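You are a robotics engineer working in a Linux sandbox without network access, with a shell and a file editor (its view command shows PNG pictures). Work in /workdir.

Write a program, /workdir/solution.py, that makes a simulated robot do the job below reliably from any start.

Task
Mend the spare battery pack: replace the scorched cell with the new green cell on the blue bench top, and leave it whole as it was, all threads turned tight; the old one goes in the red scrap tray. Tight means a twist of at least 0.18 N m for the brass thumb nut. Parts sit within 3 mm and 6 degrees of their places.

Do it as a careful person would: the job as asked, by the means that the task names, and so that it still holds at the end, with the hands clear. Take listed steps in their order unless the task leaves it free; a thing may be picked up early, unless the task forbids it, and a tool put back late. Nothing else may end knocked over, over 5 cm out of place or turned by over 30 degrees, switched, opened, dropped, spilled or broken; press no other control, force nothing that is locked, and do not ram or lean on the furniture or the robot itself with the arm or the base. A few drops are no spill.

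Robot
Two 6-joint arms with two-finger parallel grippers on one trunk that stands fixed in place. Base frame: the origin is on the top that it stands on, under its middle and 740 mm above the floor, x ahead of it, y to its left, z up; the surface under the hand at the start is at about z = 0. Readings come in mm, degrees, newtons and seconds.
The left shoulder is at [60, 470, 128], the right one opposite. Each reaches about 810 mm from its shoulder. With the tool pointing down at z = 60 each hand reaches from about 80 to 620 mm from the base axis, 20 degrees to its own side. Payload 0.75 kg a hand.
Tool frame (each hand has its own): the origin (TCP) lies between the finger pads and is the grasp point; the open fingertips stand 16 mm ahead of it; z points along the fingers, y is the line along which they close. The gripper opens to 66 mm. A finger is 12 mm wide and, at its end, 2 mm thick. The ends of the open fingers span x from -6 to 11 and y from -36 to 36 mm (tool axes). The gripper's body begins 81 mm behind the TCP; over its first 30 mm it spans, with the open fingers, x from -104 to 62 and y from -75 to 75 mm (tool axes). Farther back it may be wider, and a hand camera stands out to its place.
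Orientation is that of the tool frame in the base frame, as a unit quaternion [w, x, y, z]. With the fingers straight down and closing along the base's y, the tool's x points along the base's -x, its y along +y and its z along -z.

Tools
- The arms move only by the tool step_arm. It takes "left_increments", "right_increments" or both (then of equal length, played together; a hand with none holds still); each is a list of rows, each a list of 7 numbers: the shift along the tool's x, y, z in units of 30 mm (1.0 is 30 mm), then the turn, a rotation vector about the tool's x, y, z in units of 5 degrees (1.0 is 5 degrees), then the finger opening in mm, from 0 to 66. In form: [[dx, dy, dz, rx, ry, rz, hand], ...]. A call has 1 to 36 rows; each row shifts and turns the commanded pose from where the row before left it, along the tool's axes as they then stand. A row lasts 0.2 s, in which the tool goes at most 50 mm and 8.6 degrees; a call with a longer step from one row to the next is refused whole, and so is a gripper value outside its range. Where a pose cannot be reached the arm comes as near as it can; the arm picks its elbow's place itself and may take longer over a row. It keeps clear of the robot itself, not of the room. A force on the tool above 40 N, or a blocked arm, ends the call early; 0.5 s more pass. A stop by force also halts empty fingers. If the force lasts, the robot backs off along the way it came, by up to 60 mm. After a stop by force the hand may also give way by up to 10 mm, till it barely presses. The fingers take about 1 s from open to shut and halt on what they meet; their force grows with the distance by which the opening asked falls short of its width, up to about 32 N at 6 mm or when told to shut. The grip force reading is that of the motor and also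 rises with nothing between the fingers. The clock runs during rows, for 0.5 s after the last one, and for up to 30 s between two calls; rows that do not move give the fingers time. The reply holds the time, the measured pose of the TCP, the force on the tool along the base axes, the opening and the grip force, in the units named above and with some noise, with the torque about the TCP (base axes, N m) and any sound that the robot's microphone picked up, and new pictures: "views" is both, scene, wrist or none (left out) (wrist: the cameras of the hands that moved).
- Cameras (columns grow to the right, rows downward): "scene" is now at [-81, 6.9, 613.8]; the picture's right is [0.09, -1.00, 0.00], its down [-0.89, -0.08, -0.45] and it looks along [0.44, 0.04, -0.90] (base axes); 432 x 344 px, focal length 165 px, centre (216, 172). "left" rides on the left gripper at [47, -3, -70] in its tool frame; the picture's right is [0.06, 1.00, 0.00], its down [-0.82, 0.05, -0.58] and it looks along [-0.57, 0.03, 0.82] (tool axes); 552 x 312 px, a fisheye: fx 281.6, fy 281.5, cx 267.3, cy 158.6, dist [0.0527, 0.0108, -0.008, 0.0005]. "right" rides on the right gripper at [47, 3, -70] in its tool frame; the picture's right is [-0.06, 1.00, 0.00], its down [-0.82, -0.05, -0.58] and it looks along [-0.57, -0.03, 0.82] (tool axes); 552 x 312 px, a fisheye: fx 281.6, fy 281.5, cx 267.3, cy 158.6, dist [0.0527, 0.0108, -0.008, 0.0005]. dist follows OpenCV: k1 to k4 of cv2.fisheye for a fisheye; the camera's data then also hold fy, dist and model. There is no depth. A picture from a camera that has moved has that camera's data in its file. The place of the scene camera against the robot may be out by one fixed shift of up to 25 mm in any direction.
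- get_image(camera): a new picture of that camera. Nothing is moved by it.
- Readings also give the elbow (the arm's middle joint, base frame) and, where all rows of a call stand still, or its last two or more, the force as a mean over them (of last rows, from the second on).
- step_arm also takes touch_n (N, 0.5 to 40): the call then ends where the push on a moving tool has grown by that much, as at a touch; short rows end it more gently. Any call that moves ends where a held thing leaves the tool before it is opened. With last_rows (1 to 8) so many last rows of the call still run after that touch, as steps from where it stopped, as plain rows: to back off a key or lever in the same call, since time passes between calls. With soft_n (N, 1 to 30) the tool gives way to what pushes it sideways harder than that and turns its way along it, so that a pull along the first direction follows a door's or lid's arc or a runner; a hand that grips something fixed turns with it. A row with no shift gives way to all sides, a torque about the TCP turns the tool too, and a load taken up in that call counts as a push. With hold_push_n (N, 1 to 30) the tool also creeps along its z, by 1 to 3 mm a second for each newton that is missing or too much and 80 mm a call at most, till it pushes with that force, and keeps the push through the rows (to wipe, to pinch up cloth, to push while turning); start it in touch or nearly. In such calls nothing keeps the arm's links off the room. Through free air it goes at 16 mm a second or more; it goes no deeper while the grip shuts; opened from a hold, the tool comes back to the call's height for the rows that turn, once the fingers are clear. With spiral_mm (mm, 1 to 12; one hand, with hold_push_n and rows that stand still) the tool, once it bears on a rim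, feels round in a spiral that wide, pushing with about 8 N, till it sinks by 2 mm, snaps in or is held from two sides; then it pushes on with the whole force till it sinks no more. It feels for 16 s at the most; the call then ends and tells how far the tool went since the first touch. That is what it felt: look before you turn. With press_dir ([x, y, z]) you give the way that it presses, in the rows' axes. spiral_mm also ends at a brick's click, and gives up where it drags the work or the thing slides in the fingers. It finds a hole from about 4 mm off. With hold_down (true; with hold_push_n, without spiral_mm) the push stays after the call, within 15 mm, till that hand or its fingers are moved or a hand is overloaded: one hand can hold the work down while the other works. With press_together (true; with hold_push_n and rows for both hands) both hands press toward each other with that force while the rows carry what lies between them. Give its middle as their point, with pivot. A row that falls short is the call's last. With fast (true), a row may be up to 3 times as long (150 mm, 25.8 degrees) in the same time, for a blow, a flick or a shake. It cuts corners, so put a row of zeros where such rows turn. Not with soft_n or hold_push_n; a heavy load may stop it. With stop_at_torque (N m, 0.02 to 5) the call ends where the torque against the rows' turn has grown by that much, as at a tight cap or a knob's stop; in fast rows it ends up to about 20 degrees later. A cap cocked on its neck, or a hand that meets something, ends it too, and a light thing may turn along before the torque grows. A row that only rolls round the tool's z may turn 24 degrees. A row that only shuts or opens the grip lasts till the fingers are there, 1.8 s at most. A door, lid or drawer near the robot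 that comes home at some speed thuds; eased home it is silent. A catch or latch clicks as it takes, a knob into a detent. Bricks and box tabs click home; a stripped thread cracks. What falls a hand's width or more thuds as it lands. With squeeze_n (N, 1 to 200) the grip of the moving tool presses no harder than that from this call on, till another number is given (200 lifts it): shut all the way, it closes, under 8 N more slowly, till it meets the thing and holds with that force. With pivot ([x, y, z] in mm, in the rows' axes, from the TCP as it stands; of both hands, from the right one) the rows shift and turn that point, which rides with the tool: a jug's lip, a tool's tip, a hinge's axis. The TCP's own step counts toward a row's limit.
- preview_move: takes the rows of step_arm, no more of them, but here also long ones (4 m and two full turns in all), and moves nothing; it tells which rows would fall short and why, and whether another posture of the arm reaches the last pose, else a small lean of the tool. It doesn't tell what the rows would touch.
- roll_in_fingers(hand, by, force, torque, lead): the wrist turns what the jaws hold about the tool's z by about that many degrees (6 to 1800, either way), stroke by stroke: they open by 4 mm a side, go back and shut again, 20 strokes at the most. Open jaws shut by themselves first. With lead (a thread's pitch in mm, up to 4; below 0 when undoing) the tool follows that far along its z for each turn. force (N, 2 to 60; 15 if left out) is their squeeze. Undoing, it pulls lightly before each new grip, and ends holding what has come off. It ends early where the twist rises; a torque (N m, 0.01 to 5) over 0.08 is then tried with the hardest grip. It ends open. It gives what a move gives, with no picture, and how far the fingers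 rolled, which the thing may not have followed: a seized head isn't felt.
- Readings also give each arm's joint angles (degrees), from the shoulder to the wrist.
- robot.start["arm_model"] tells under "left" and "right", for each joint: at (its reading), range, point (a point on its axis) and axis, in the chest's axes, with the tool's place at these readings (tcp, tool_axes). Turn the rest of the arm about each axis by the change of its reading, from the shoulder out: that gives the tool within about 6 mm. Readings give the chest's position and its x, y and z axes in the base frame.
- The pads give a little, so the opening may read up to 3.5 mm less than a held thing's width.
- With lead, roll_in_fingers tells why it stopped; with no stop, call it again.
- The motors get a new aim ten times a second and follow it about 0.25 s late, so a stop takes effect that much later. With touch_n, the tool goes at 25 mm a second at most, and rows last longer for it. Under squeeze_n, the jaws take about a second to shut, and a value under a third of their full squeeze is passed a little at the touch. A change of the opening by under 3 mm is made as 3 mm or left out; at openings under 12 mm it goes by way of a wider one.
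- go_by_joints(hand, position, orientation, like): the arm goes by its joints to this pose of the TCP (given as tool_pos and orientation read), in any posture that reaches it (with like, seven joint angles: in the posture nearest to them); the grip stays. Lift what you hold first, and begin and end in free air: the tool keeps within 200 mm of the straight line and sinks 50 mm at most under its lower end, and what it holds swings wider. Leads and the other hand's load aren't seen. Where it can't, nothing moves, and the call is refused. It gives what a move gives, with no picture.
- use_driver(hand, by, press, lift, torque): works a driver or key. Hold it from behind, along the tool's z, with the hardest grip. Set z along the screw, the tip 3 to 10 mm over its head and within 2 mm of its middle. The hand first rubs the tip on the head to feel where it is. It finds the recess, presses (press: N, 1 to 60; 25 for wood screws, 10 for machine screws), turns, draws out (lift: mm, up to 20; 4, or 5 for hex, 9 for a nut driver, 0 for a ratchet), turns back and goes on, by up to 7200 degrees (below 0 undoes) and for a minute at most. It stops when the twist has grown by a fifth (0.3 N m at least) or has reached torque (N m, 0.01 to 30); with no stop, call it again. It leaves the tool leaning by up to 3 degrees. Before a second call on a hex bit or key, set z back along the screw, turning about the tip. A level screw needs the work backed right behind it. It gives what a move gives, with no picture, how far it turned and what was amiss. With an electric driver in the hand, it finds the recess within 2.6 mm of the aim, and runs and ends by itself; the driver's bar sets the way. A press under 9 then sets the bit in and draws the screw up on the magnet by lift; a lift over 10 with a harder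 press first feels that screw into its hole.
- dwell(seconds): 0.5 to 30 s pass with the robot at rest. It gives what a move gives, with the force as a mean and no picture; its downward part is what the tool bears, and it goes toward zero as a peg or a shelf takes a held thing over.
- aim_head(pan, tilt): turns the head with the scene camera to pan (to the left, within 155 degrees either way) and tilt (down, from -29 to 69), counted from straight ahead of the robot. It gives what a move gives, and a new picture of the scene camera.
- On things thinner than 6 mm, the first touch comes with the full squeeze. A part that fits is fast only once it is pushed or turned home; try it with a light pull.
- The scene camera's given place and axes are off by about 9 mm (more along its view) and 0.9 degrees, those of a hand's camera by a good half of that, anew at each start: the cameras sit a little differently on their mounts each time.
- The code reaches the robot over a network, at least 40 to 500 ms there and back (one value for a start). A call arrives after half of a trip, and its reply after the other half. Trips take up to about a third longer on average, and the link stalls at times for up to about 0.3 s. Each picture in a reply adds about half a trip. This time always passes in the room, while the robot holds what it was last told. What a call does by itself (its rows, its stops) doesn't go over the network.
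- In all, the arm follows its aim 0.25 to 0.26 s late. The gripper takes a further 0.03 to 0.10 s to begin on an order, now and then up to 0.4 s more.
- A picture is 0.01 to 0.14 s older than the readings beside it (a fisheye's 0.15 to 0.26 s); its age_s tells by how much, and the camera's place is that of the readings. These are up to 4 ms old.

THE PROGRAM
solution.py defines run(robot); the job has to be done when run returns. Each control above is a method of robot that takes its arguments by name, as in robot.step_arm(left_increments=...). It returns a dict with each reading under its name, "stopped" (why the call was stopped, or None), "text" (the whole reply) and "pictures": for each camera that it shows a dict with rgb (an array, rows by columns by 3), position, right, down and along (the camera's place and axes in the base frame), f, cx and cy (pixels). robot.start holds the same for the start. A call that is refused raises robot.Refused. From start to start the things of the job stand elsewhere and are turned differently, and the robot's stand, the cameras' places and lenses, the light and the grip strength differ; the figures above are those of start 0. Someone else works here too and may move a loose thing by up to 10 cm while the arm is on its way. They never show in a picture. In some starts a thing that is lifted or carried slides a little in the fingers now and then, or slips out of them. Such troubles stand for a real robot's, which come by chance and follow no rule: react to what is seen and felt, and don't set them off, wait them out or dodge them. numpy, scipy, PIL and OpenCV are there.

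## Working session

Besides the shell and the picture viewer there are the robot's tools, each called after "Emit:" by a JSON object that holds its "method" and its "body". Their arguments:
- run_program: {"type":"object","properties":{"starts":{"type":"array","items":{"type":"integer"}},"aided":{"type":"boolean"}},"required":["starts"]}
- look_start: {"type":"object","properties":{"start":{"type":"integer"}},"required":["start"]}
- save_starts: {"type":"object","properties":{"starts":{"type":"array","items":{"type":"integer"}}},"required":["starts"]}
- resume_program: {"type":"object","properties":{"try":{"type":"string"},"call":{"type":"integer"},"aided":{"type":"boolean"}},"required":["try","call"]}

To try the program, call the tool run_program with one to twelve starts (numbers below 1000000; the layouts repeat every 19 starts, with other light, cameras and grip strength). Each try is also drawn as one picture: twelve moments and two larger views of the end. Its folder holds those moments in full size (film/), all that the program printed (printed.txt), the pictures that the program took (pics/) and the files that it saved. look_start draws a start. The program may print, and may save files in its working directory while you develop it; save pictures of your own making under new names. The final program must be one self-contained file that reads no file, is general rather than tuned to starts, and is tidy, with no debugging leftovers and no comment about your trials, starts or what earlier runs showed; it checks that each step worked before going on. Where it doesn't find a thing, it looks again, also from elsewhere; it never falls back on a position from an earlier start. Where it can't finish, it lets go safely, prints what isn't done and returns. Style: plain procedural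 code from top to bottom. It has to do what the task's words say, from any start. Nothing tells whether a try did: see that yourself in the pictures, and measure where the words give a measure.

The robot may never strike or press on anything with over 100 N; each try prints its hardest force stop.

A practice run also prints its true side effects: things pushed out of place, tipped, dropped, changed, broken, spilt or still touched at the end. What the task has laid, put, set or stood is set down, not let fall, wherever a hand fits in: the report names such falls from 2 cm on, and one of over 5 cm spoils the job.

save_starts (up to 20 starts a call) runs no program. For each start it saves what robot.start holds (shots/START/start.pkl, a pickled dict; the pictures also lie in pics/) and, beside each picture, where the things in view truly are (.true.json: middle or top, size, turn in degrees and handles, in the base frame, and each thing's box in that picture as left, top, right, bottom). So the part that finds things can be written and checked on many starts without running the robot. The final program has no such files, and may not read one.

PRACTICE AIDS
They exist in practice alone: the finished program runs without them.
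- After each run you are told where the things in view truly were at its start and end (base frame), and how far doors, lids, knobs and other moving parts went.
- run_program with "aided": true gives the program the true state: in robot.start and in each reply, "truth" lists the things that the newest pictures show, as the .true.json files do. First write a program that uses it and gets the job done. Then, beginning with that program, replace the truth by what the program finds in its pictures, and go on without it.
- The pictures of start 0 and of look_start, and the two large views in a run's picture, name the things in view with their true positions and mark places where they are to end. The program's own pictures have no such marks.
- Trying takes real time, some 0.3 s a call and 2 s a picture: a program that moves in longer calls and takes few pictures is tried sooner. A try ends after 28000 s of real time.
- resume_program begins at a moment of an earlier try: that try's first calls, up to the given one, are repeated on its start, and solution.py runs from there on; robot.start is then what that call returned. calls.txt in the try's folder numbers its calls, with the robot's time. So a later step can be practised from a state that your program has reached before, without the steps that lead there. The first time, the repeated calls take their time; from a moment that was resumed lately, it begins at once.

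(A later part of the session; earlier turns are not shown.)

```bash
cd /workdir && cat src/d_arm.py src/e_vision.py src/f_find.py
```

```text
# ------------------------------------------------------------------ the arms
# An arm's errors are twelve numbers: six for the joints' readings and six for the camera's mount.

JOINTS = [0, 1, 3, 4, 5, 6]
JOINT_DOUBT = (1.0, 0.8, 0.8, 2.5, 2.5, 4.0)
MOUNT_DOUBT = (4.0, 4.0, 6.0, 0.35, 0.35, 0.35)


def new_arm(robot, name):
    start = robot.start
    model, lens = start["arm_model"][name], start["pictures"][name]
    chest = np.array(start["chest position"])
    axes = np.array(model["axis"])[JOINTS]
    arm = Record(robot=robot, name=name, axes=axes / norm(axes, axis=1, keepdims=True),
                 points=np.array(model["point"])[JOINTS] + chest,
                 home=np.array(model["at"])[JOINTS], limits=np.array(model["range"])[JOINTS],
                 home_tool=pose(model["tcp"] + chest, squared(model["tool_axes"]).T),
                 errors=np.zeros(12), doubt=np.diag(np.r_[JOINT_DOUBT, MOUNT_DOUBT, np.ones(6)] ** 2),
                 trim=np.zeros(6), sightings=0, tracking=False, opening=66.0, load=None, hold=None, lost=None)
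    arm.shoulder, arm.spin = arm.points[1], np.sign(arm.axes[5] @ arm.home_tool[:3, 2])
    take_readings(arm, start)
    arm.aim, arm.last_view = arm.joints, arm.joints
    camera = pose(lens["position"], squared([lens["right"], lens["down"], lens["along"]]).T)
    arm.mount = inv(forward(arm, arm.joints)) @ camera
    return arm


def chain(arm, joints):
    """The tool's pose, and how it shifts and turns for a degree of each joint."""
    moved, axes, points = np.eye(4), [], []
    for axis, point, angle in zip(arm.axes, arm.points, joints - arm.home):
        axes.append(moved[:3, :3] @ axis)
        points.append(placed(moved, point))
        turn = rotation(axis * angle)
        moved = moved @ pose(point - turn @ point, turn)
    tool = moved @ arm.home_tool
    return tool, np.c_[np.radians(np.cross(axes, tool[:3, 3] - points)), axes].T


def forward(arm, joints):
    return chain(arm, joints)[0]


def gap(base, other):
    """The shift and turn from one pose to another, along the base frame's axes."""
    return np.r_[other[:3, 3] - base[:3, 3], rotation_vector(other[:3, :3] @ base[:3, :3].T)]


def take_readings(arm, reply):
    """Blend the rounded joint angles with the tool's pose into finer angles."""
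    w, x, y, z = reply[arm.name + "_orientation"]
    read = pose(reply[arm.name + "_tool_pos"], Rotation.from_quat([x, y, z, w]).as_matrix())
    joints = np.array(reply[arm.name + "_joint angles"])[JOINTS]
    tool, slopes = chain(arm, joints)
    weights = 1 / np.repeat([0.08, 0.05, 0.035], [3, 3, 6])
    arm.joints = joints + np.linalg.lstsq(np.vstack([slopes, np.eye(6)]) * weights[:, None],
                                          np.r_[gap(tool, read), np.zeros(6)] * weights, rcond=None)[0]
    arm.width = reply[arm.name + "_gripper_width"]
    arm.twist = np.dot(reply[arm.name + "_torque"], tool[:3, 2])
    arm.stopped = reply.get("stopped")


def tool_now(arm):
    return forward(arm, arm.joints + arm.errors[:6])


def mount_of(arm, errors=None):
    return nudged(arm.mount, (arm.errors if errors is None else errors)[6:12])


def camera_of(arm, picture, errors=None):
    errors = arm.errors if errors is None else errors
    return forward(arm, picture.joints + errors[:6]) @ mount_of(arm, errors)


def joints_for(arm, goal):
    """The joint readings at which the tool truly has this pose, with the elbow up; None out of reach."""
    joints = np.array([bearing(arm, goal[:3, 3]) * arm.axes[0, 2], 0, 80, 0, 95, 0.0])
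    turn = forward(arm, joints)[:3, :3].T @ goal[:3, :3]
    joints[5] = arm.spin * np.degrees(np.arctan2(turn[1, 0] - turn[0, 1], turn[0, 0] + turn[1, 1]))
    weights = np.repeat([1.0, 3.0], 3)
    for _ in range(40):
        tool, slopes = chain(arm, joints)
        miss, slopes = gap(tool, goal) * weights, slopes * weights[:, None]
        if norm(miss) < 0.01:
            return wrapped(joints - arm.errors[:6])
        step = np.linalg.solve(slopes.T @ slopes + 0.003 * np.eye(6), slopes.T @ miss)
        joints = joints + step * min(1, 20 / abs(step).max())
    return None


def bearing(arm, point):
    return np.degrees(np.arctan2(point[1] - arm.shoulder[1], point[0] - arm.shoulder[0]))


def radius_of(arm, point):
    return norm(np.asarray(point)[..., :2] - arm.shoulder[:2], axis=-1)


def strain_of(arm, goal):
    """0 for a comfortable pose, more for one near full stretch or a joint's end."""
    joints = joints_for(arm, goal)
    if joints is None:
        return 1000.0
    stretch = norm(placed(goal, (0, 0, -200)) - arm.shoulder)
    beyond = np.maximum(arm.limits[:, 0] + 8 - joints, joints - arm.limits[:, 1] + 8)
    return max(stretch - 565, 0) + 10 * np.maximum(beyond, 0).sum()

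# ------------------------------------------------------------------ pictures

def colour_maps(rgb):
    """For each colour a map that is 1 where the picture has it, balanced on the blue bench top."""
    red, green, blue = np.log(rgb + 6).transpose(2, 0, 1)
    warm, cool, light = red - green, blue - green, green - np.log(125)
    bench = (cool - warm > 0.2) & (abs(warm + 0.22) < 0.22) & (cool < 0.4) & (light > -0.7)
    if bench.mean() > 0.04:
        warm = warm - np.median(warm[bench]) - 0.22
        cool = cool - np.median(cool[bench]) + 0.13
        light = light - np.median(green[bench]) + np.log(125)
    plain = (abs(warm) < 0.2) & (abs(cool) < 0.22) & (cool - warm < 0.23)
    return {"blue": (cool - warm > 0.23) & (cool > 0.02) & (warm > -0.5) & (light > -0.9),
            "yellow": (cool < np.where(light > 0.35, -0.25, -0.75)) & (warm > -0.15) & (warm < 0.6),
            "green": (warm < -0.5) & (cool < -0.1),
            "red": (warm > 0.7) & (cool > -0.5),
            "brown": (warm > -0.03) & (warm < 0.8) & (light < -0.4),
            "grey": plain & (light > -0.95) & (light < 0.25),
            "dark": (abs(warm) < 0.3) & (abs(cool) < 0.3) & (light < -0.55)}


def finger_lines(width, side):
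    """A finger's outline as its camera sees it: root, two corners of the tip, knuckle, housing."""
    corners = np.array([(-40.0, 2.0, -108.0), (-0.3, 0.0, 15.3), (8.7, 0.0, 16.0), (22.0, 17.7, -38.9),
                        (22.0, 150.0, -38.9)])
    return (corners + (0, width / 2, 0)) * (1, side, 1)


def finger_edges(width):
    points, directions = [], []
    for side in (-1, 1):
        root, far, near, knuckle, _ = finger_lines(width, side)
        for start, end, length in ((far, root, 35), (far, near, 8), (near, knuckle, 45)):
            direction = (end - start) / norm(end - start)
            steps = np.arange(1.0, length, length / 14)
            points.append(start + steps[:, None] * direction)
            directions.append(np.tile(direction, (len(steps), 1)))
    points = np.vstack(points)
    return points, np.vstack(directions), np.ones(len(points))


def mask_fingers(arm, picture):
    """Mark the part of the picture that the fingers leave clear."""
    covered = np.zeros(picture.rgb.shape[:2], np.uint8)
    for side in (-1, 1):
        corners = finger_lines(picture.width, side)
        line = np.vstack([np.linspace(a, b, 20) for a, b in zip(corners, corners[1:])])
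        pixels = project(picture, placed(inv(mount_of(arm)), line))
        beyond = [(side * 2000, pixels[-1, 1]), (side * 2000, 2000), (pixels[0, 0], 2000)]
        cv2.fillPoly(covered, [np.vstack([pixels, beyond]).astype(np.int32)], 1)
    picture.clear = 1 - cv2.dilate(covered, np.ones((7, 7), np.uint8)).astype(np.float32)
    picture.clear[[0, 1, -2, -1]] = picture.clear[:, [0, 1, -2, -1]] = 0


def new_picture(arm, lens):
    rgb = cv2.GaussianBlur(np.asarray(lens["rgb"], np.float32), (0, 0), 0.7)
    picture = Record(lens=lens, rgb=rgb, colours=colour_maps(rgb), joints=arm.joints, width=arm.width)
    mask_fingers(arm, picture)
    return picture


def calibrate_mount(arm, pictures):
    """Find the camera's place on the hand from the dark fingers, which stand alike in all pictures."""
    blend = Record(lens=pictures[0].lens, rgb=np.max([p.rgb for p in pictures], 0),
                   clear=np.ones_like(pictures[0].clear))
    edges = points, directions, _ = finger_edges(pictures[0].width)
    brightness = cv2.GaussianBlur(np.minimum(blend.rgb[..., 2], 110), (0, 0), 2)
    inside = placed(inv(arm.mount), points)
    inward = np.cross(inside, directions @ arm.mount[:3, :3])
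    inward *= (np.sign((inward @ arm.mount[:3, :3].T)[:, 1] * points[:, 1]) / norm(inward, axis=1))[:, None]
    shifts = np.mgrid[-15:15.1:1.5, -15:15.1:1.5, -21:21.1:3].reshape(3, -1).T
    sides = [sample(brightness, project(blend, inside + step * inward - shifts[:, None])) for step in (-1, 1)]
    start = np.r_[shifts[abs(sides[0] - sides[1]).sum(1).argmax()], 0, 0, 0]
    fit = fit_edges(blend, lambda eye: edges, lambda state: inv(nudged(arm.mount, state)),
                    np.zeros(6), np.diag(MOUNT_DOUBT) ** 2, start)
    if fit.share > 0.5:
        arm.errors[6:], arm.doubt[6:12, 6:12] = fit.state, fit.covariance + np.diag([0.09] * 3 + [0] * 3)
        for picture in pictures:
            mask_fingers(arm, picture)
    return fit.share > 0.5

# ------------------------------------------------------------------ finding things

def new_thing(name, shape, turns, seat=None):
    """turns: through how many degrees about the upright the thing has to be sought.

    seat is its pose in the pack when it is put on; spot is its pose there now, or None while it is off.
    """
    return Record(name=name, shape=shape, turns=turns, pose=None, seat=seat, spot=seat,
                  doubt=np.array([8, 8, 1.5, 0.6, 0.6, 4]))


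def colour_probes(shape):
    """Points that should and should not show a colour: (colour, points, weight) for each group."""
    groups = []
    for b in shape:
        if b.colour is None:
            continue
        plan, normals = outline(b, b.half.sum() / 7)
        inside = np.vstack([plan - 3 * normals, (plan[::2] - b.middle) * (0.8, 0.4) + b.middle])
        inset = min(3, (b.top - b.bottom) / 4)
        for z in (b.bottom + inset, b.top - inset):
            for ring, weight in ((inside, 1.0), (plan + 5 * normals, -0.5)):
                groups.append((b.colour, np.c_[ring, np.full(len(ring), z)], weight / len(ring)))
    return groups


def telling(shape, colour, points, weight, eye):
    """Which probes tell something from this eye: inner ones not hidden, outer ones off the outline."""
    shown = np.ones(len(points), bool)
    for b in shape:
        if b.top > b.bottom and (b.colour == colour) == (weight < 0):
            shown &= ~hidden_by(b, points if weight > 0 else 3 * points - 2 * eye, eye)
    return points[shown]


def colour_votes(picture, colour, pixels):
    """1 where the colour shows, -1 where it does not and 0 where nothing can be seen."""
    return sample((2 * picture.colours[colour].astype(np.float32) - 1) * picture.clear, pixels)


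def colour_match(picture, shape, relative):
    """How well the colours agree with a shape at a pose in the camera's axes, from -1 to 1."""
    agreed, seen = 0.0, 1e-6
    for colour, points, weight in colour_probes(shape):
        points = telling(shape, colour, points, weight, inv(relative)[:3, 3])
        if len(points):
            pixels = project(picture, placed(relative, points))
            agreed += weight * colour_votes(picture, colour, pixels).sum()
            seen += abs(weight) * sample(picture.clear, pixels).sum()
    return agreed / seen


def search(picture, camera, thing, around, span, count=3):
    """The likeliest poses of a thing by its colours, shifted by up to span and turned from a pose."""
    cell = 2.0 if span < 130 else 4.0
    reach, size = int(140 / cell), 2 * int(span / cell) + 1
    steps = (np.arange(size + 2 * reach) - reach - size // 2) * cell
    yaws = np.arange(0, max(thing.turns, 1), 4.0) - thing.turns // 8 * 4
    scores, total, layers = np.zeros((len(yaws), size, size), np.float32), 1e-6, {}
    origin, attitude = flat(*around[:3, 3]), pose(turn=around[:3, :3])
    for colour, points, weight in colour_probes(thing.shape):
        if weight > 0:
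            points = telling(thing.shape, colour, points, weight, 1e5 * around[2, :3])
        points = placed(attitude, points)
        total += abs(weight) * len(points)
        turned = np.rint([placed(flat(0, 0, 0, yaw), points)[:, :2] / cell for yaw in yaws]).astype(int) + reach
        for k, height in enumerate(np.rint(points[:, 2] / 3) * 3):
            if (colour, height) not in layers:
                plane = np.stack(np.broadcast_arrays(steps[:, None], steps, height), -1)
                layers[colour, height] = colour_votes(
                    picture, colour, project(picture, placed(inv(camera) @ origin, plane)))
            layer = layers[colour, height] * np.float32(weight)
            for score, (i, j) in zip(scores, turned[:, k]):
                score += layer[i:i + size, j:j + size]
    steps = steps[reach:reach + size]
    best = scores.max(0) / total - 0.1 * np.hypot(steps[:, None], steps) / span
    poses = []
    while len(poses) < count and best.max() > 0.05:
        i, j = np.unravel_index(best.argmax(), best.shape)
        poses.append(origin @ flat(steps[i], steps[j], 0, yaws[scores[:, i, j].argmax()]) @ attitude)
        best[np.hypot(steps[:, None] - steps[i], steps - steps[j]) < 14] = -1
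    return poses


def rated(picture, shape, fit, relative):
    fit.relative, fit.colour = relative, colour_match(picture, shape, relative)
    enough = fit.support > np.clip(shape[0].half[0], 18, 30)
    fit.good = enough and fit.share > 0.5 and fit.colour > 0.4 or fit.share > 0.66 and fit.support > 40
    fit.merit = fit.support * (0.7 + max(fit.colour, 0))
    return fit


def fit_thing(arm, picture, thing, place, tracked=False, wrist=(0, 0)):
    """Fit a thing's pose, and with it the arm's errors, to a picture."""
    doubt = arm.doubt.copy()
    if not tracked:
        upright = np.kron(np.eye(2), place[:3, :3])
        doubt[12:], doubt[:, 12:] = 0, 0
        doubt[12:, 12:] = upright.T @ np.diag(thing.doubt ** 2) @ upright
    moved = norm((picture.joints - arm.last_view)[:5])
    doubt += np.diag(np.r_[np.full(6, 0.0004 + 0.00001 * moved ** 2), np.zeros(6), 0.04, 0.04, 0, 0, 0, 0.01])

    def seen_from(state):
        return inv(camera_of(arm, picture, state)) @ nudged(place, state[12:])

    prior = np.r_[arm.errors, np.zeros(6)]
    start = prior + np.r_[0, 0, 0, wrist, np.zeros(13)]
    fit = fit_edges(picture, lambda eye: visible_edges(thing.shape, eye), seen_from, prior, doubt, start,
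                    NEAR_REACHES if tracked else WIDE_REACHES)
    fit.pose, fit.tracked = nudged(place, fit.state[12:]), tracked
    return rated(picture, thing.shape, fit, seen_from(fit.state))


def locate(arm, picture, thing, span=110, around=None):
    """Update a thing's pose from a picture, if it shows there. Views of the pack also calibrate the arm."""
    is_pack, around = thing.name == "pack", thing.pose if around is None else around
    starts = search(picture, camera_of(arm, picture), thing, around, span) if span else []
    fits = [fit_thing(arm, picture, thing, place) for place in starts]
    if fits and thing.turns == 180:
        first = max(fits, key=lambda f: f.merit)
        long = thing.shape[0].half[0] > 80
        variant = flat(slide_to_edges(picture, thing.shape, first.relative), 0) if long else flat(0, 0, 0, 90)
        fits.append(fit_thing(arm, picture, thing, first.pose @ variant))
    if thing.pose is not None:
        fits.append(fit_thing(arm, picture, thing, thing.pose, is_pack and arm.tracking))
        fits[-1].merit *= 1.15
    if is_pack and thing.pose is not None and arm.sightings < 3 and all(f.share < 0.75 for f in fits):
        fits += [fit_thing(arm, picture, thing, thing.pose, wrist=wrist)
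                 for wrist in np.mgrid[-7.5:7.6:1.5, -7.5:7.6:1.5].reshape(2, -1).T]
    fit = max((f for f in fits if f.good), key=lambda f: f.merit, default=None)
    log_fits(arm, picture, thing, fits, fit)  #DEV
    if fit and is_pack:
        arm.errors, arm.doubt, arm.last_view, arm.tracking = fit.state[:12], fit.covariance, picture.joints, True
        arm.sightings += 1
    if fit:
        thing.pose = camera_of(arm, picture) @ fit.relative
    return fit is not None


def locate_load(arm, picture):
    """Update how the held thing sits in the fingers: as before, slid down, or swung between the pads."""
    shape, camera = arm.load.shape, inv(mount_of(arm))
    down = np.r_[-tool_now(arm)[2, :3] * (1, 0, 1), 0, 0, 0]

    def seen_from(state):
        return camera @ pose(state[:3], state[3:]) @ arm.hold

    def attempt(doubt, start=None):
        fit = fit_edges(picture, lambda eye: visible_edges(shape, eye, 1.5), seen_from, np.zeros(6), doubt, start)
        return rated(picture, shape, fit, seen_from(fit.state))

    fits = [attempt(0.7 ** 2 * np.eye(6))]
    fits[0].merit *= 1.15
    if fits[0].share < 0.75 or norm(fits[0].state) > 1.2:
        swing = 4.0 if arm.load.turns == 180 else 1.2
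        loose = np.diag([1.2, 0.7, 1.2, 0.7, swing, 0.7]) ** 2 + 5 ** 2 * np.outer(down, down)
        fits += [attempt(loose, slide * down + (0, 0, 0, 0, pitch, 0))
                 for slide in (0, -4, 4, 8) for pitch in (0, -1.5 * swing, 1.5 * swing)]
    fit = max((f for f in fits if f.good), key=lambda f: f.merit, default=None)
    log_hold(arm, picture, fits, fit)  #DEV
    if fit:
        arm.hold = inv(camera) @ fit.relative
    return fit is not None


def mask_load(arm, picture):
    covered = np.zeros(picture.clear.shape, np.uint8)
    relative = inv(mount_of(arm)) @ arm.hold
    for b in arm.load.shape:
        plan, _ = outline(b, 8)
        for z in np.linspace(b.bottom, b.top, int((b.top - b.bottom) / 6) + 2):
            pixels = project(picture, placed(relative, np.c_[plan, np.full(len(plan), z)]))
            cv2.fillPoly(covered, [np.clip(pixels, -3000, 3000).astype(np.int32)], 1)
    picture.clear = picture.clear * (1 - cv2.dilate(covered, np.ones((9, 9), np.uint8)))
```

```bash
cd /workdir && cat src/g_motion.py src/h_survey.py
```

```text
# ------------------------------------------------------------------ moving

# How far each joint stays behind its aim, in degrees: by its friction, and for each 100 mm of the hand's lever.
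FRICTION = np.array([0.11, 0.089, 0.203, 0.12, 0.26, 0.06])
LEVER_FRICTION = np.array([0, 0.146, 0.096, 0, 0, 0])
LEVER_SAG = np.array([0, 0.221, 0.157, 1.94, 0.535, 0])


class Trouble(Exception):
    """A step could not be done."""


def holds(arm, name):
    return -4.5 < arm.width - GRIPS[name].width < 2.0


def heed(arm, reply):
    """Take in a reply, and notice a stop or a lost load."""
    take_readings(arm, reply)
    if arm.stopped:
        arm.aim = arm.joints
    log_call(arm, reply)  #DEV
    if arm.load is not None and not holds(arm, arm.load.name):
        arm.lost, arm.load = arm.load, None
        arm.lost.pose = tool_now(arm) @ arm.hold
        raise Trouble(f"the {arm.lost.name} slipped out of the {arm.name} hand")
    return reply


def play(arm, rows, **options):
    rows = [[float(value) for value in row] for row in rows]
    return heed(arm, arm.robot.step_arm(**{arm.name + "_increments": rows}, **options))


def still(arm, count=1):
    return [[0, 0, 0, 0, 0, 0, arm.opening]] * count


def roll_rows(arm, angle):
    count = int(abs(angle) / 23.5) + 1
    return [[0, 0, 0, 0, 0, angle / count / 5, arm.opening]] * count


def set_opening(arm, opening, **options):
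    if opening != arm.opening or options:
        arm.opening = opening
        play(arm, still(arm), **options)


def look(arm):
    return new_picture(arm, play(arm, still(arm), views="wrist")["pictures"][arm.name])


def reach_for(arm, goal):
    joints = joints_for(arm, goal)
    if joints is None:
        raise Trouble(f"the {arm.name} arm cannot reach {np.round(goal[:3, 3])}")
    return joints


def lead_for(arm, wanted):
    """How far beyond some joint angles to aim so that the joints come to rest on them."""
    tool, slopes = chain(arm, wanted)
    lever = (np.degrees(slopes[:3].T) + np.cross(slopes[3:].T, -160 * tool[:3, 2]))[:, 2] / 100
    sense = np.clip((wanted - arm.joints) / 0.1, -1, 1)
    return LEVER_SAG * lever + (FRICTION + LEVER_FRICTION * abs(lever)) * sense + arm.trim


def hop(arm, wanted):
    """A short move by the joints, which repeats more exactly than rows do."""
    aim = wanted + lead_for(arm, wanted)
    goal = forward(arm, aim)
    x, y, z, w = Rotation.from_matrix(goal[:3, :3]).as_quat().tolist()
    try:
        reply = arm.robot.go_by_joints(hand=arm.name, position=goal[:3, 3].tolist(), orientation=[w, x, y, z],
                                       like=np.insert(aim, 2, 0).tolist())
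    except arm.robot.Refused:
        log_note('REFUSED hop')  #DEV
        follow(arm, arm.aim, aim, 8.0)
    else:
        arm.aim = aim
        heed(arm, reply)


def path_poses(arm, start, end, count):
    """Poses on a line between two postures, bent round the trunk and the shoulder, rolling evenly."""
    first, last = forward(arm, start)[:3, 3], forward(arm, end)[:3, 3]
    poses = []
    for part in np.linspace(0, 1, count + 1):
        point = first + part * (last - first)
        for centre, room in ((np.zeros(2), 165), (arm.shoulder[:2], 240)):
            room = min(room, norm(first[:2] - centre), norm(last[:2] - centre))
            point[:2] = centre + (point[:2] - centre) * max(1, room / norm(point[:2] - centre))
        between = forward(arm, start + part * (end - start))
        swing = rotation((0, 0, bearing(arm, point) - bearing(arm, between[:3, 3])))
        poses.append(pose(point, swing @ between[:3, :3]))
    return poses


def follow(arm, start, end, pace):
    """Lead the aim to one posture and on to another, by pace mm a row at most."""
    count, steps = 1, None
    while steps is None or norm(steps[1:, :3], axis=1).max() > pace or norm(steps[1:, 3:], axis=1).max() > 8:
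        poses = [forward(arm, arm.aim), *path_poses(arm, start, end, count)]
        steps = np.array([difference(a, b) for a, b in zip(poses, poses[1:])])
        count += 1 + count // 8
    rows = [[*step[:3] / 30, *step[3:] / 5, arm.opening] for step in steps]
    arm.aim = end
    for first in range(0, len(rows), 36):
        play(arm, rows[first:first + 36])
        if arm.stopped:
            break
    if abs(arm.aim - arm.joints).max() > 4:
        arm.aim = arm.joints


def travel(arm, goal, pace=30.0):
    """Go straight to a pose."""
    wanted, arm.trim = reach_for(arm, goal), np.zeros(6)
    for _ in range(2):
        lead = lead_for(arm, wanted)
        follow(arm, arm.joints + lead, wanted + lead, pace)
        if abs(wanted - arm.joints).max() < 3:
            return
        if "force" in (arm.stopped or ""):
            break
    raise Trouble(f"the {arm.name} arm is held up on its way")


def shift(arm, offset, pace=15.0):
    travel(arm, flat(*offset) @ tool_now(arm), pace)


def miss_of(arm, goal, points):
    """How far the farthest of some points that ride with the tool is from its place, across the upright."""
    offsets = placed(tool_now(arm), points) - placed(goal, points)
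    return max(norm(offsets[:, :2], axis=1).max(), abs(offsets[:, 2]).max() / 2)


def settle(arm, goal, tolerance, points=((0, 0, 0),)):
    """Bring the tool exactly onto a pose in free air."""
    wanted = reach_for(arm, goal)
    if abs(wanted - arm.joints).max() > 8:
        travel(arm, goal, 20.0)
    for attempt in range(8):
        if miss_of(arm, goal, points) < tolerance * (1 + 0.1 * attempt):
            break
        hop(arm, wanted)
        arm.trim = np.clip(arm.trim + 0.3 * np.clip(wanted - arm.joints, -0.5, 0.5), -0.4, 0.4)
    log_settle(arm, goal, points, attempt)  #DEV


def glide(arm, goal, step=18.0):
    """Go to a pose in short hops till something is in the way; returns how far the tool stays short."""
    way = goal[:3, 3] - tool_now(arm)[:3, 3]
    direction, count = way / (norm(way) + 1e-9), int(norm(way) / step) + 1
    for left in np.linspace(1, 0, count + 1)[1:]:
        waypoint = flat(*(-left * way)) @ goal
        hop(arm, reach_for(arm, waypoint))
        if gap(tool_now(arm), waypoint)[:3] @ direction > 3.0 or arm.stopped:
            break
    log_settle(arm, goal, ((0, 0, 0),), 'glide')  #DEV
    return gap(tool_now(arm), goal)[:3] @ direction

# ------------------------------------------------------------------ getting to know the bench

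SAFE_HEIGHT = 155.0
GRID_STEP = 5.0
GRID = np.mgrid[-350:650:GRID_STEP, -1000:1000:GRID_STEP].transpose(1, 2, 0)
LOOKOUTS = ((285, 350, 0), (250, 250, -95), (210, 290, 180))
MORE_LOOKOUTS = ((230, 120, -90), (280, 420, 70), (150, 220, -150), (300, 200, -30))


def lookout(arm, x, y, yaw):
    side = np.sign(arm.shoulder[1])
    return tool_pose((x, side * y, 305), side * yaw)


def go_home(arm):
    move_over(arm, lookout(arm, 290, 440, 0))


def move_over(arm, goal):
    """Go to a pose; for more than a short way, pass over everything that stands on the bench."""
    here = tool_now(arm)
    height = SAFE_HEIGHT + max(0 if arm.load is None else here[2, 3] - (here @ arm.hold)[2, 3], 16)
    if norm(gap(here, goal)[:2]) > 25 or norm(gap(here, goal)[3:]) > 20:
        if here[2, 3] < height - 3:
            shift(arm, (0, 0, height - here[2, 3]), 20.0)
        if goal[2, 3] < height - 3:
            travel(arm, raised(goal, height - goal[2, 3]))
    travel(arm, goal)


def use(job, arm):
    """Get the other arm out of the way."""
    other = job.right if arm is job.left else job.left
    if radius_of(other, tool_now(other)[:3, 3]) > 260 or tool_now(other)[2, 3] < 280:
        go_home(other)
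    return arm


def viewpoint(arm, target, roll, offset, height):
    """A pose near a point from which the camera sees it just ahead of the fingertips."""
    swing = bearing(arm, target)
    spot = placed(flat(*target[:2], 0, swing), (*offset, 0))[:2] - arm.shoulder[:2]
    spot = arm.shoulder[:2] + spot * np.clip(norm(spot), 260, 440) / norm(spot)
    tool = tool_pose((*spot * max(1, 170 / norm(spot)), height), swing + roll)
    sight = tool[:3, :3] @ rotation((0, -24, 0))[:, 2]
    toward = target - placed(tool, arm.mount[:3, 3])
    axis = np.cross(sight, toward / norm(toward))
    return pose(tool[:3, 3], rotation(np.degrees(axis)) @ tool[:3, :3])


def seek(arm, thing, around=None):
    """Look for a thing from above its last place, then all over the arm's side; a second view must agree."""
    around = thing.pose if around is None else around
    views = [viewpoint(arm, around[:3, 3], roll, (-30, 0), 270) for roll in (0, 70)]
    for view in views + [lookout(arm, *spot) for spot in LOOKOUTS + MORE_LOOKOUTS]:
        if strain_of(arm, view) > 15:
            continue
        move_over(arm, view)
        picture = look_past_load(arm)
        if locate(arm, picture, thing, 120, around) or locate(arm, picture, thing, 420, around):
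            move_over(arm, viewpoint(arm, thing.pose[:3, 3], -30, (-30, 20), 240))
            if locate(arm, look_past_load(arm), thing, 40):
                return
    raise Trouble(f"the {thing.name} cannot be found")


def survey(job, arm):
    """Calibrate the arm on its own fingers and on the pack, and map the free bench top."""
    set_opening(arm, 66.0)
    pictures, pack = [], job.pack
    for number, spot in enumerate(LOOKOUTS + MORE_LOOKOUTS, 1):
        travel(arm, lookout(arm, *spot), 45.0)
        pictures.append(look(arm))
        if number >= len(LOOKOUTS) and calibrate_mount(arm, pictures):
            break
    else:
        raise Trouble(f"the {arm.name} camera does not show its fingers")
    middle = flat(190, 130)
    if pack.pose is None and not any(locate(arm, picture, pack, 320, middle) for picture in pictures):
        seek(arm, pack, middle)
    for roll, offset, height in ((-20, (-70, 0), 285), (-100, (-10, -70), 250), (-35, (-120, -90), 230),
                                 (35, (-120, 90), 275), (100, (0, 60), 245), (40, (-20, 0), 220)):
        view = viewpoint(arm, placed(pack.pose, (0, 0, 90)), roll, offset, height)
        if strain_of(arm, view) < 15:
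            travel(arm, view, 45.0)
            pictures.append(look(arm))
            locate(arm, pictures[-1], pack)
    while arm.sightings < 4:
        seek(arm, pack)
    for picture in pictures:
        points = placed(inv(camera_of(arm, picture)), np.dstack([GRID, np.zeros(GRID.shape[:2])]))
        job.free |= (colour_votes(picture, "blue", project(picture, points)) > 0.9) & (norm(points, axis=2) < 700)
    job.open_air = cv2.morphologyEx(job.free.astype(np.uint8), cv2.MORPH_CLOSE, np.ones((35, 35))) > 0


def grid_cells(points):
    cells = np.rint((points[..., :2] - GRID[0, 0]) / GRID_STEP).astype(int)
    return np.clip(cells, 0, np.array(GRID.shape[:2]) - 1)


def footprint(shape, place):
    plan, _ = outline(shape[0], 28)
    corners = np.vstack([np.c_[plan, np.full(len(plan), z)] for z in (shape[0].bottom, shape[0].top)])
    return np.unique(placed(place, corners)[:, :2].round(), axis=0)


def room_map(job, standing):
    """For each cell of the bench map, the distance to its edge or to one of these (thing, pose) pairs."""
    free = np.pad(job.free[1:-1, 1:-1], 1).astype(np.uint8)
    for thing, place in standing:
        corners = grid_cells(footprint(thing.shape, place))
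        cv2.fillConvexPoly(free, cv2.convexHull(corners[:, ::-1].astype(np.int32)), 0)
    return cv2.distanceTransform(free, cv2.DIST_L2, 5) * GRID_STEP


def best_spot(job, arm, thing, standing, pull):
    """A score and the best pose on the bench for a thing and the gripper over it, drawn a little one way."""
    hold = arm.hold if thing is arm.load else inv(top_grip(thing.name, 0, 10))
    rest = np.eye(4) if abs(hold[2, 2]) > 0.7 else raised(LYING, 16)
    grip, foot = rest @ inv(hold), footprint(thing.shape, rest)
    body = placed(grip, GRIPPER_BODY[::2])[:, :2]
    body *= 0.6 if thing.name == "hood" else 0.9
    tall = [(other, place) for other, place in standing
            if max(b.top for b in other.shape) > grip[2, 3] + 50 and (thing.name, other.name) != ("nut", "hood")]
    room, headroom = room_map(job, standing), room_map(job, tall)
    spots = GRID[::2, ::2][room[::2, ::2] > 35]
    from_trunk = norm(spots - np.clip(spots, (-200, 0), (0, 0)), axis=1)
    spots = spots[(abs(radius_of(arm, spots) - 330) < 125) & (from_trunk > 195)
                  & (spots[:, 1] * np.sign(arm.shoulder[1]) > 90)]
    bearings, awkward = bearing(arm, spots.T), 0.04 * abs(radius_of(arm, spots) - 320)
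    best = (-np.inf, -np.inf, None)
    for yaw in range(0, 360, 15) if len(spots) else ():
        turned = flat(0, 0, 0, yaw)
        clear, above = (area[tuple(grid_cells(spots[:, None] + points @ turned[:2, :2].T).T)].min(0)
                        for area, points in ((room, foot), (headroom, body)))
        roll = abs(wrapped(heading(turned @ grip) + 180 - bearings))
        score = np.minimum(clear, 45) + np.minimum(above, 25) - awkward - 0.04 * roll
        score[(clear < 24) | (above < 8) | (roll > 150)] = -np.inf
        k = (score + spots @ pull).argmax()
        if score[k] + spots[k] @ pull > best[0]:
            best = (score[k] + spots[k] @ pull, score[k], flat(*spots[k], 0, yaw) @ rest)
    return best[1:]


def free_spot(job, arm):
    """A pose on the bench for the held thing that leaves room for the parts still to come off."""
    things = [thing for thing in [*job.parts.values(), *job.nuts] if thing is not arm.load]
    waiting = [part for part in job.parts.values() if part.spot is not None and arm is job.left]
    queue = sorted([arm.load, *waiting], key=lambda thing: -thing.shape[0].half.prod())
    best, best_score, chance = None, -np.inf, np.random.default_rng(0)
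    for attempt in range(40):
        standing = [(thing, thing.pose) for thing in [job.pack, *things] if thing.spot is None]
        worst = np.inf
        for thing in queue:
            score, place = best_spot(job, arm, thing, standing, chance.normal(0, 0.1, 2) * (attempt > 0))
            worst = min(worst, score)
            if worst <= best_score:
                break
            standing.append((thing, place))
        else:
            best, best_score = next(place for thing, place in standing if thing is arm.load), worst
        if best_score > 58:
            break
    if best is None:
        raise Trouble(f"the bench has no room for the {arm.load.name}")
    log_note('spot', arm.load.name, best[:2, 3], heading(best), best_score, attempt)  #DEV
    return best
```

```bash
cd /workdir && cat src/i_handle.py src/j_nuts.py
```

```text
# ------------------------------------------------------------------ handling parts

SIDE_GRIP = tool_pose((-4, 0, 19), 0, 90)

# Shifts (along, across) and turns with which a part that does not go in is tried again.
FEELS = ((0, 0, 0), (0, 0, 0), (1.1, 0, 0), (-1.1, 0, 0), (0, 0, 0), (0, 1.1, 0), (0, -1.1, 0), (0, 0, 0.7),
         (0, 0, 0), (0, 0, -0.7), (1.4, 1.4, 0), (-1.4, -1.4, 0), (1.4, -1.4, 0), (-1.4, 1.4, 0), (2.3, 0, 0),
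         (-2.3, 0, 0), (0, 2.3, 0), (0, -2.3, 0))


def dress_pack(job):
    """Give the pack the shape that it has with the parts now on it."""
    vacant = job.old.seat is not None and job.old.spot is None and job.new.spot is None
    shape = BASE + [disc(16, CUP_TOP, 83.4, x=x, weight=0.2) for x in SLOT_X if not vacant or x != job.old.seat[0, 3]]
    for name, part in job.parts.items():
        if part.spot is not None:
            shape = (BASE if name == "hood" else shape) + lifted(part.shape, SEAT[name], weight=0.25)
    for nut in job.nuts:
        if nut.spot is not None:
            shape = shape + lifted(NUT, nut.spot[2, 3], nut.spot[0, 3], weight=0.5)
    job.pack.shape = shape
    job.left.tracking = job.right.tracking = False


def key_points(thing):
    return np.array([(x, 0, 8) for x in STUD_X] if thing.turns == 180 else [(0, 0, 8)], float)


def lies(thing):
    return abs(thing.pose[2, 2]) < 0.7


def top_of(thing):
    return max(placed(thing.pose, np.c_[plan, np.full(len(plan), z)])[:, 2].max()
               for b in thing.shape for plan in [outline(b, 8)[0]] for z in (b.bottom, b.top))


def intrusion(job, thing, points):
    """How deep, all told, some points reach into the trunk and into what else stands on the bench."""
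    others = [(other.shape, other.pose) for other in (job.pack, job.tray, *job.parts.values(), *job.nuts)
              if other is not thing and other.spot is None and other.pose is not None]
    depth = 0.0
    for shape, place in [(TRUNK, np.eye(4)), *others]:
        local = placed(inv(place), points)
        for b in shape:
            beyond = np.maximum(abs(local[:, :2] - b.middle) - b.half + b.corner, 0)
            inside = np.minimum(b.corner - norm(beyond, axis=1), b.top - local[:, 2])
            depth += np.maximum(inside + 1, 0).sum()
    return depth


def top_grip(name, yaw, pitch):
    """The tool's pose in a thing's axes when it holds it from above."""
    return tool_pose((0, 0, GRIPS[name].height), yaw, pitch) @ pose((-2.5, 0, 0))


def grips_on(thing):
    """The tool's poses, in a thing's axes, in which it can take it as it now rests."""
    if lies(thing):
        return [flat(0, 0, 0, lean) @ flat(-5, 0) @ SIDE_GRIP for lean in range(-30, 31, 15)]
    any_way = thing.name == "nut" or thing.turns == 360 and thing.spot is None
    return [top_grip(thing.name, yaw, pitch) for yaw in (range(0, 360, 15) if any_way else (0, 180))
            for pitch in {"hood": (10, 18), "nut": (0, 15)}.get(thing.name, (0, 10, 18))]


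def best_grip(job, arm, thing, grips, places):
    """The grip that has room at the first of some places and that the arm reaches best at all of them."""
    fingers = [(x, side * (GRIPS[thing.name].opening / 2 + spread), z) for side in (-1, 1)
               for z, xs, spread in ((16, (-6, 11), 4), (-15, (-15, 17), 14), (-45, (-25, 22), 30)) for x in xs]

    def cost(grip):
        goal = places[0] @ grip
        strain = sum(strain_of(arm, raised(place @ grip, lift))
                     for place in places for lift in (0, SAFE_HEIGHT - place[2, 3]))
        if strain >= 1000:
            return strain
        unknown = ~job.open_air[tuple(grid_cells(placed(goal, GRIPPER_BODY)).T)]
        cramped = 3 * intrusion(job, thing, placed(goal, np.vstack([fingers, GRIPPER_BODY]))) + unknown.sum()
        return strain + cramped + 0.05 * abs(joints_for(arm, goal)[5]) + 30 * norm(goal[:2, 2])

    return min(grips, key=cost)


def refresh(job, arm, thing, picture):
    """Update a thing's pose from a picture, by way of the pack if it sits there."""
    if thing.spot is None:
        return locate(arm, picture, thing)
    found = locate(arm, picture, job.pack)
    thing.pose = job.pack.pose @ thing.spot
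    return found


def approach(job, arm, thing, choose_grip):
    """Bring the open hand round a thing, looking at it anew on the way."""
    for _ in range(6):
        if thing.spot is not None:
            thing.pose = job.pack.pose @ thing.spot
        grip = choose_grip()
        goal = thing.pose @ grip
        clearance = top_of(thing) - goal[2, 3] + 26
        move_over(arm, raised(goal, clearance + 45))
        if not refresh(job, arm, thing, look(arm)):
            seek(arm, thing if thing.spot is None else job.pack)
            continue
        if norm(gap(goal, thing.pose @ grip)) > 20:
            continue
        for _ in range(3):
            goal = thing.pose @ grip
            settle(arm, raised(goal, clearance), 1.5)
            if not refresh(job, arm, thing, look(arm)):
                break
            miss = norm(gap(goal, thing.pose @ grip)[:3])
            if miss < 2.5 and glide(arm, thing.pose @ grip) < 3:
                settle(arm, thing.pose @ grip, 0.8)
                return
            if not 2.5 <= miss <= 10:
                break
        shift(arm, (0, 0, 40))
    raise Trouble(f"the hand does not get round the {thing.name}")


def close_on(arm, thing):
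    opening = arm.opening
    set_opening(arm, 0.0, squeeze_n=200)
    if not holds(arm, thing.name):
        set_opening(arm, opening)
        return False
    arm.load, arm.hold = thing, inv(tool_now(arm)) @ thing.pose
    return True


def look_past_load(arm):
    """Take a picture, see from it how a held thing sits, and mask that out."""
    picture = look(arm)
    if arm.load is not None:
        locate_load(arm, picture)
        mask_load(arm, picture)
    return picture


def spun(hold, grip):
    """A hold on a round thing, with its turn about its own axis counted so that the hand has this grip."""
    return hold @ flat(0, 0, 0, -heading(grip @ hold))


def release(arm):
    """Let go of the load where it is and rise clear of it."""
    thing, arm.load = arm.load, None
    thing.pose = tool_now(arm) @ arm.hold
    set_opening(arm, GRIPS[thing.name].opening)
    shift(arm, (0, 0, top_of(thing) - tool_now(arm)[2, 3] + 70))


def pick(job, arm, thing):
    """Take a thing up and lift it clear; where the fingers meet something else, grip a little higher."""
    def choose_grip():
        places = [thing.pose, job.pack.pose @ thing.seat][:2 if thing.turns == 180 else 1]
        return pose(lift * thing.pose[2, :3]) @ best_grip(job, arm, thing, grips_on(thing), places)

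    set_opening(arm, max(GRIPS[thing.name].opening, 56))
    for lift in (0, 2, 4):
        approach(job, arm, thing, choose_grip)
        if close_on(arm, thing):
            break
        shift(arm, (0, 0, 45))
    else:
        raise Trouble(f"the {thing.name} cannot be gripped")
    look_past_load(arm)
    on_pack, thing.spot = thing.spot is not None, None
    if on_pack:
        dress_pack(job)
    shift(arm, (0, 0, STUD_TOP + 22 - thing.pose[2, 3] if on_pack else 30), 12.0)
    look_past_load(arm)


def set_down(arm, place):
    """Lower the load onto a place and let go; False, with the load still held, if something is in the way."""
    move_over(arm, raised(place @ inv(arm.hold), 30))
    look_past_load(arm)
    if glide(arm, raised(place @ inv(arm.hold), -1.0), 8.0) > 7:
        shift(arm, (0, 0, 30))
        return False
    release(arm)
    return True


def park(job, arm):
    """Set the load down on a free piece of the bench."""
    thing = arm.load
    for _ in range(3):
        place = free_spot(job, arm)
        if set_down(arm, place):
            if not locate(arm, look(arm), thing):
                seek(arm, thing)
            return
        job.free &= norm(GRID - place[:2, 3], axis=2) > 60
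    raise Trouble(f"the {thing.name} cannot be set down")


def sight_pack(job, arm, height):
    """With the load in hand, find the pack afresh from over the load's seat."""
    thing = arm.load
    for attempt in range(4):
        goal = raised(job.pack.pose @ thing.seat @ inv(arm.hold), height)
        views = [goal @ pose((-22, 0, 0))]
        if thing.turns == 180:
            views = [pose(goal[:3, 3], rotation((0, 0, 65 * side)) @ goal[:3, :3])
                     @ pose((15, 80 * side * (thing.name == "hood"), 0)) for side in (1, -1)]
            views.sort(key=lambda view: strain_of(arm, view)
                       - norm(placed(view, [(-104, 0, 0), (0, 0, 0)])[:, :2], axis=1).min().clip(0, 150))
        before = job.pack.pose
        move_over(arm, raised(views[attempt % len(views)], 10 * attempt))
        if locate(arm, look_past_load(arm), job.pack) and norm(gap(before, job.pack.pose)[:2]) < 15:
            return
    raise Trouble(f"the pack does not show beside the {thing.name}")


def lagging(arm, place):
    """How far the held thing, by a fresh picture, stays above a pose at its higher end."""
    look_past_load(arm)
    points = key_points(arm.load)
    log_note('lag', (placed(tool_now(arm) @ arm.hold, points) - placed(place, points)).ravel())  #DEV
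    return (placed(tool_now(arm) @ arm.hold, points) - placed(place, points))[:, 2].max()


def lower_in(arm, place):
    """One try at lowering the load all the way onto a pose; False where it is held up."""
    def tool_at(height):
        return raised(place @ inv(arm.hold), height)

    entry, points = GRIPS[arm.load.name].entry, placed(arm.hold, key_points(arm.load))
    if (tool_now(arm) @ arm.hold)[2, 3] > place[2, 3] + entry + 30:
        settle(arm, tool_at(STUD_TOP + 6 - place[2, 3]), 1.2, points)
        if glide(arm, tool_at(entry + 8), 22.0) > 3:
            return False
        look_past_load(arm)
    settle(arm, tool_at(entry + 3), 0.55, points)
    for height in (entry - 5, 0) if entry > 5 else (0,):
        glide(arm, tool_at(height - 1))
        if lagging(arm, raised(place, height)) > 2.2:
            return False
    return True


def sits_right(job, arm, thing):
    """Does a picture show the part on its seat? The pack is dressed to match."""
    thing.spot, last_seen = thing.seat, thing.pose
    dress_pack(job)
    for roll in (None, 40, -50):
        if roll:
            move_over(arm, viewpoint(arm, last_seen[:3, 3], roll, (-30, 0), 230))
        picture = look(arm)
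        if refresh(job, arm, thing, picture):
            seat = thing.pose
            if locate(arm, picture, thing, 0):
                offsets = placed(thing.pose, key_points(thing)) - placed(seat, key_points(thing))
                log_note('sits', thing.name, offsets.ravel())  #DEV
                if norm(offsets, axis=1).max() < 3:
                    return True
    thing.spot, thing.pose = None, last_seen
    dress_pack(job)
    return False


def insert(job, arm):
    """Put the held part onto its seat in the pack, feeling for the way in, and let go."""
    thing, seat = arm.load, arm.load.seat
    entry, over = GRIPS[thing.name].entry, STUD_TOP + 16 - seat[2, 3]
    if thing.turns != 180:
        grips = [inv(spun(arm.hold, top_grip(thing.name, yaw, 0)))
                 for yaw in range(0, 360, 15 if thing.name == "nut" else 180)]
        arm.hold = inv(best_grip(job, arm, thing, grips, [job.pack.pose @ seat]))
    for number, (along, across, yaw) in enumerate(FEELS):
        if number % 4 == 0:
            sight_pack(job, arm, over + 10)
            travel(arm, raised(job.pack.pose @ seat @ inv(arm.hold), over))
            look_past_load(arm)
        if lower_in(arm, job.pack.pose @ seat @ flat(along, across, 0, yaw)):
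            break
        log_note('blocked', number)  #DEV
        low = (tool_now(arm) @ arm.hold)[2, 3] - seat[2, 3]
        shift(arm, (0, 0, over - low if number % 4 == 3 or low > entry + 8 else entry + 8 - low), 10.0)
        look_past_load(arm)
    else:
        raise Trouble(f"the {thing.name} does not go onto its seat")
    release(arm)
    if not sits_right(job, arm, thing):
        arm.lost = thing
        raise Trouble(f"the {thing.name} does not sit right")

# ------------------------------------------------------------------ the thumb nuts

def nut_arm(job, nut):
    point = (job.pack.pose @ nut.seat)[:3, 3]
    left, right = radius_of(job.left, point), radius_of(job.right, point)
    return job.left if left < 480 or left < right else job.right


def rolled_grip(arm, nut, roll):
    """The grip on a nut's axis at which the last joint is turned by about roll, anticlockwise from above."""
    yaw = bearing(arm, nut.pose[:3, 3]) + roll - arm.spin * arm.errors[5] - heading(nut.pose)
    return tool_pose((0, 0, GRIPS["nut"].height), yaw)


def roll_range(arm, nut):
    """The widest span of the last joint over which the gripper's body keeps clear of the trunk."""
    rolls = np.arange(-155, 156, 5.0)
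    trunk = np.array([inv(nut.pose @ rolled_grip(arm, nut, roll))[:2, 3] for roll in rolls])
    clear = norm(trunk - np.clip(trunk, (-90, -55), (50, 55)), axis=1) > 40
    ends = np.flatnonzero(np.diff(np.r_[False, clear, False])).reshape(-1, 2)
    if not len(ends):
        raise Trouble("a nut is too near the robot's trunk")
    first, last = ends[np.diff(ends).argmax()]
    return rolls[first], rolls[last - 1]


def nut_height(job, arm, nut):
    """Rise off a nut and measure how high it sits on its stud, where the lines of sight from two sides cross."""
    low, high = roll_range(arm, nut)
    shift(arm, (0, 0, 32))
    feet, slopes = [], []
    for roll in np.clip((low + high) / 2 + np.array([-85, 85]), low, high):
        travel(arm, raised(nut.pose @ rolled_grip(arm, nut, roll), 32) @ pose((10, 0, 0)))
        picture = look(arm)
        if not (refresh(job, arm, nut, picture) and locate(arm, picture, nut, 15)):
            nut.spot, arm.lost = None, nut
            dress_pack(job)
            raise Trouble("a nut does not show on its stud")
        top, eye = placed(inv(job.pack.pose), [placed(nut.pose, (0, 0, 16)), camera_of(arm, picture)[:3, 3]])
        slopes.append((eye - top)[:2] / (eye - top)[2])
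        feet.append(top[:2] - slopes[-1] * (top[2] - 16))
    apart = slopes[0] - slopes[1]
    height = (feet[1] - feet[0]) @ apart / (apart @ apart)
    log_note('nut height', round(height, 1), norm(apart))  #DEV
    nut.spot = raised(nut.seat, np.clip(height, SEAT["nut"], NUT_REST) - NUT_REST)
    dress_pack(job)
    return height


def turn_nut(job, arm, nut, turns):
    """Turn a nut stroke by stroke, down the stud if turns > 0; True once the twist rises on the way down."""
    set_opening(arm, 56.0)
    approach(job, arm, nut, lambda: rolled_grip(arm, nut, roll_range(arm, nut)[int(turns > 0)]))
    stroke = np.sign(turns) * np.ptp(roll_range(arm, nut))
    for _ in range(int(np.ceil(360 * turns / stroke))):
        set_opening(arm, 0.0, squeeze_n=25)
        if not holds(arm, "nut"):
            set_opening(arm, 42.0)
            return False
        play(arm, roll_rows(arm, stroke), **({"stop_at_torque": 0.1} if turns > 0 else {}))
        if arm.stopped:
            set_opening(arm, 38.0)
            return turns > 0
        sink = nut.spot[2, 3] - np.clip(nut.spot[2, 3] - stroke / 360, SEAT["nut"], NUT_REST)
        nut.spot, arm.opening = raised(nut.spot, -sink), 38.0
        play(arm, still(arm) + [[0, 0, sink / 30, 0, 0, 0, arm.opening]] + roll_rows(arm, -stroke))
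        arm.aim = arm.joints if arm.stopped else reach_for(
            arm, raised(forward(arm, arm.aim + arm.errors[:6]), -sink))
    return False


def unscrew(job, arm, nut):
    for _ in range(4):
        turn_nut(job, arm, nut, nut.spot[2, 3] - NUT_REST - 0.7)
        dress_pack(job)
        if nut_height(job, arm, nut) > NUT_REST - 1.3:
            return
    raise Trouble("a nut does not come undone")


def tighten(job, arm, nut):
    """Twist a seated nut in small steps, with the hardest grip, until the readings show it tight."""
    set_opening(arm, 56.0)
    approach(job, arm, nut, lambda: rolled_grip(arm, nut, np.dot(roll_range(arm, nut), (0.3, 0.7))))
    start, tight = tool_now(arm), False
    for _ in range(3):
        set_opening(arm, 0.0, squeeze_n=200)
        twists = []
        while holds(arm, "nut") and len(twists) < 20 and not tight:
            arm.aim = arm.aim + (0, 0, 0, 0, 0, 3 * arm.spin)
            play(arm, roll_rows(arm, 3) + still(arm, 3))
            twists.append(-arm.twist)
            log_note('twist', round(arm.twist, 2), arm.joints[5], arm.width)  #DEV
            tight = sum(twists[-2:]) / 2 > 0.27 or sum(twists[-5:]) / 5 > 0.22
        set_opening(arm, 38.0)
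        if tight:
            break
        travel(arm, start)
    shift(arm, (0, 0, 45))
    return tight


def screw_down(job, arm, nut):
    for _ in range(4):
        stuck = turn_nut(job, arm, nut, nut.spot[2, 3] - SEAT["nut"] + 2.0)
        dress_pack(job)
        if nut_height(job, arm, nut) < SEAT["nut"] + 2 and stuck and tighten(job, arm, nut):
            return
    raise Trouble("a nut does not turn tight")
```

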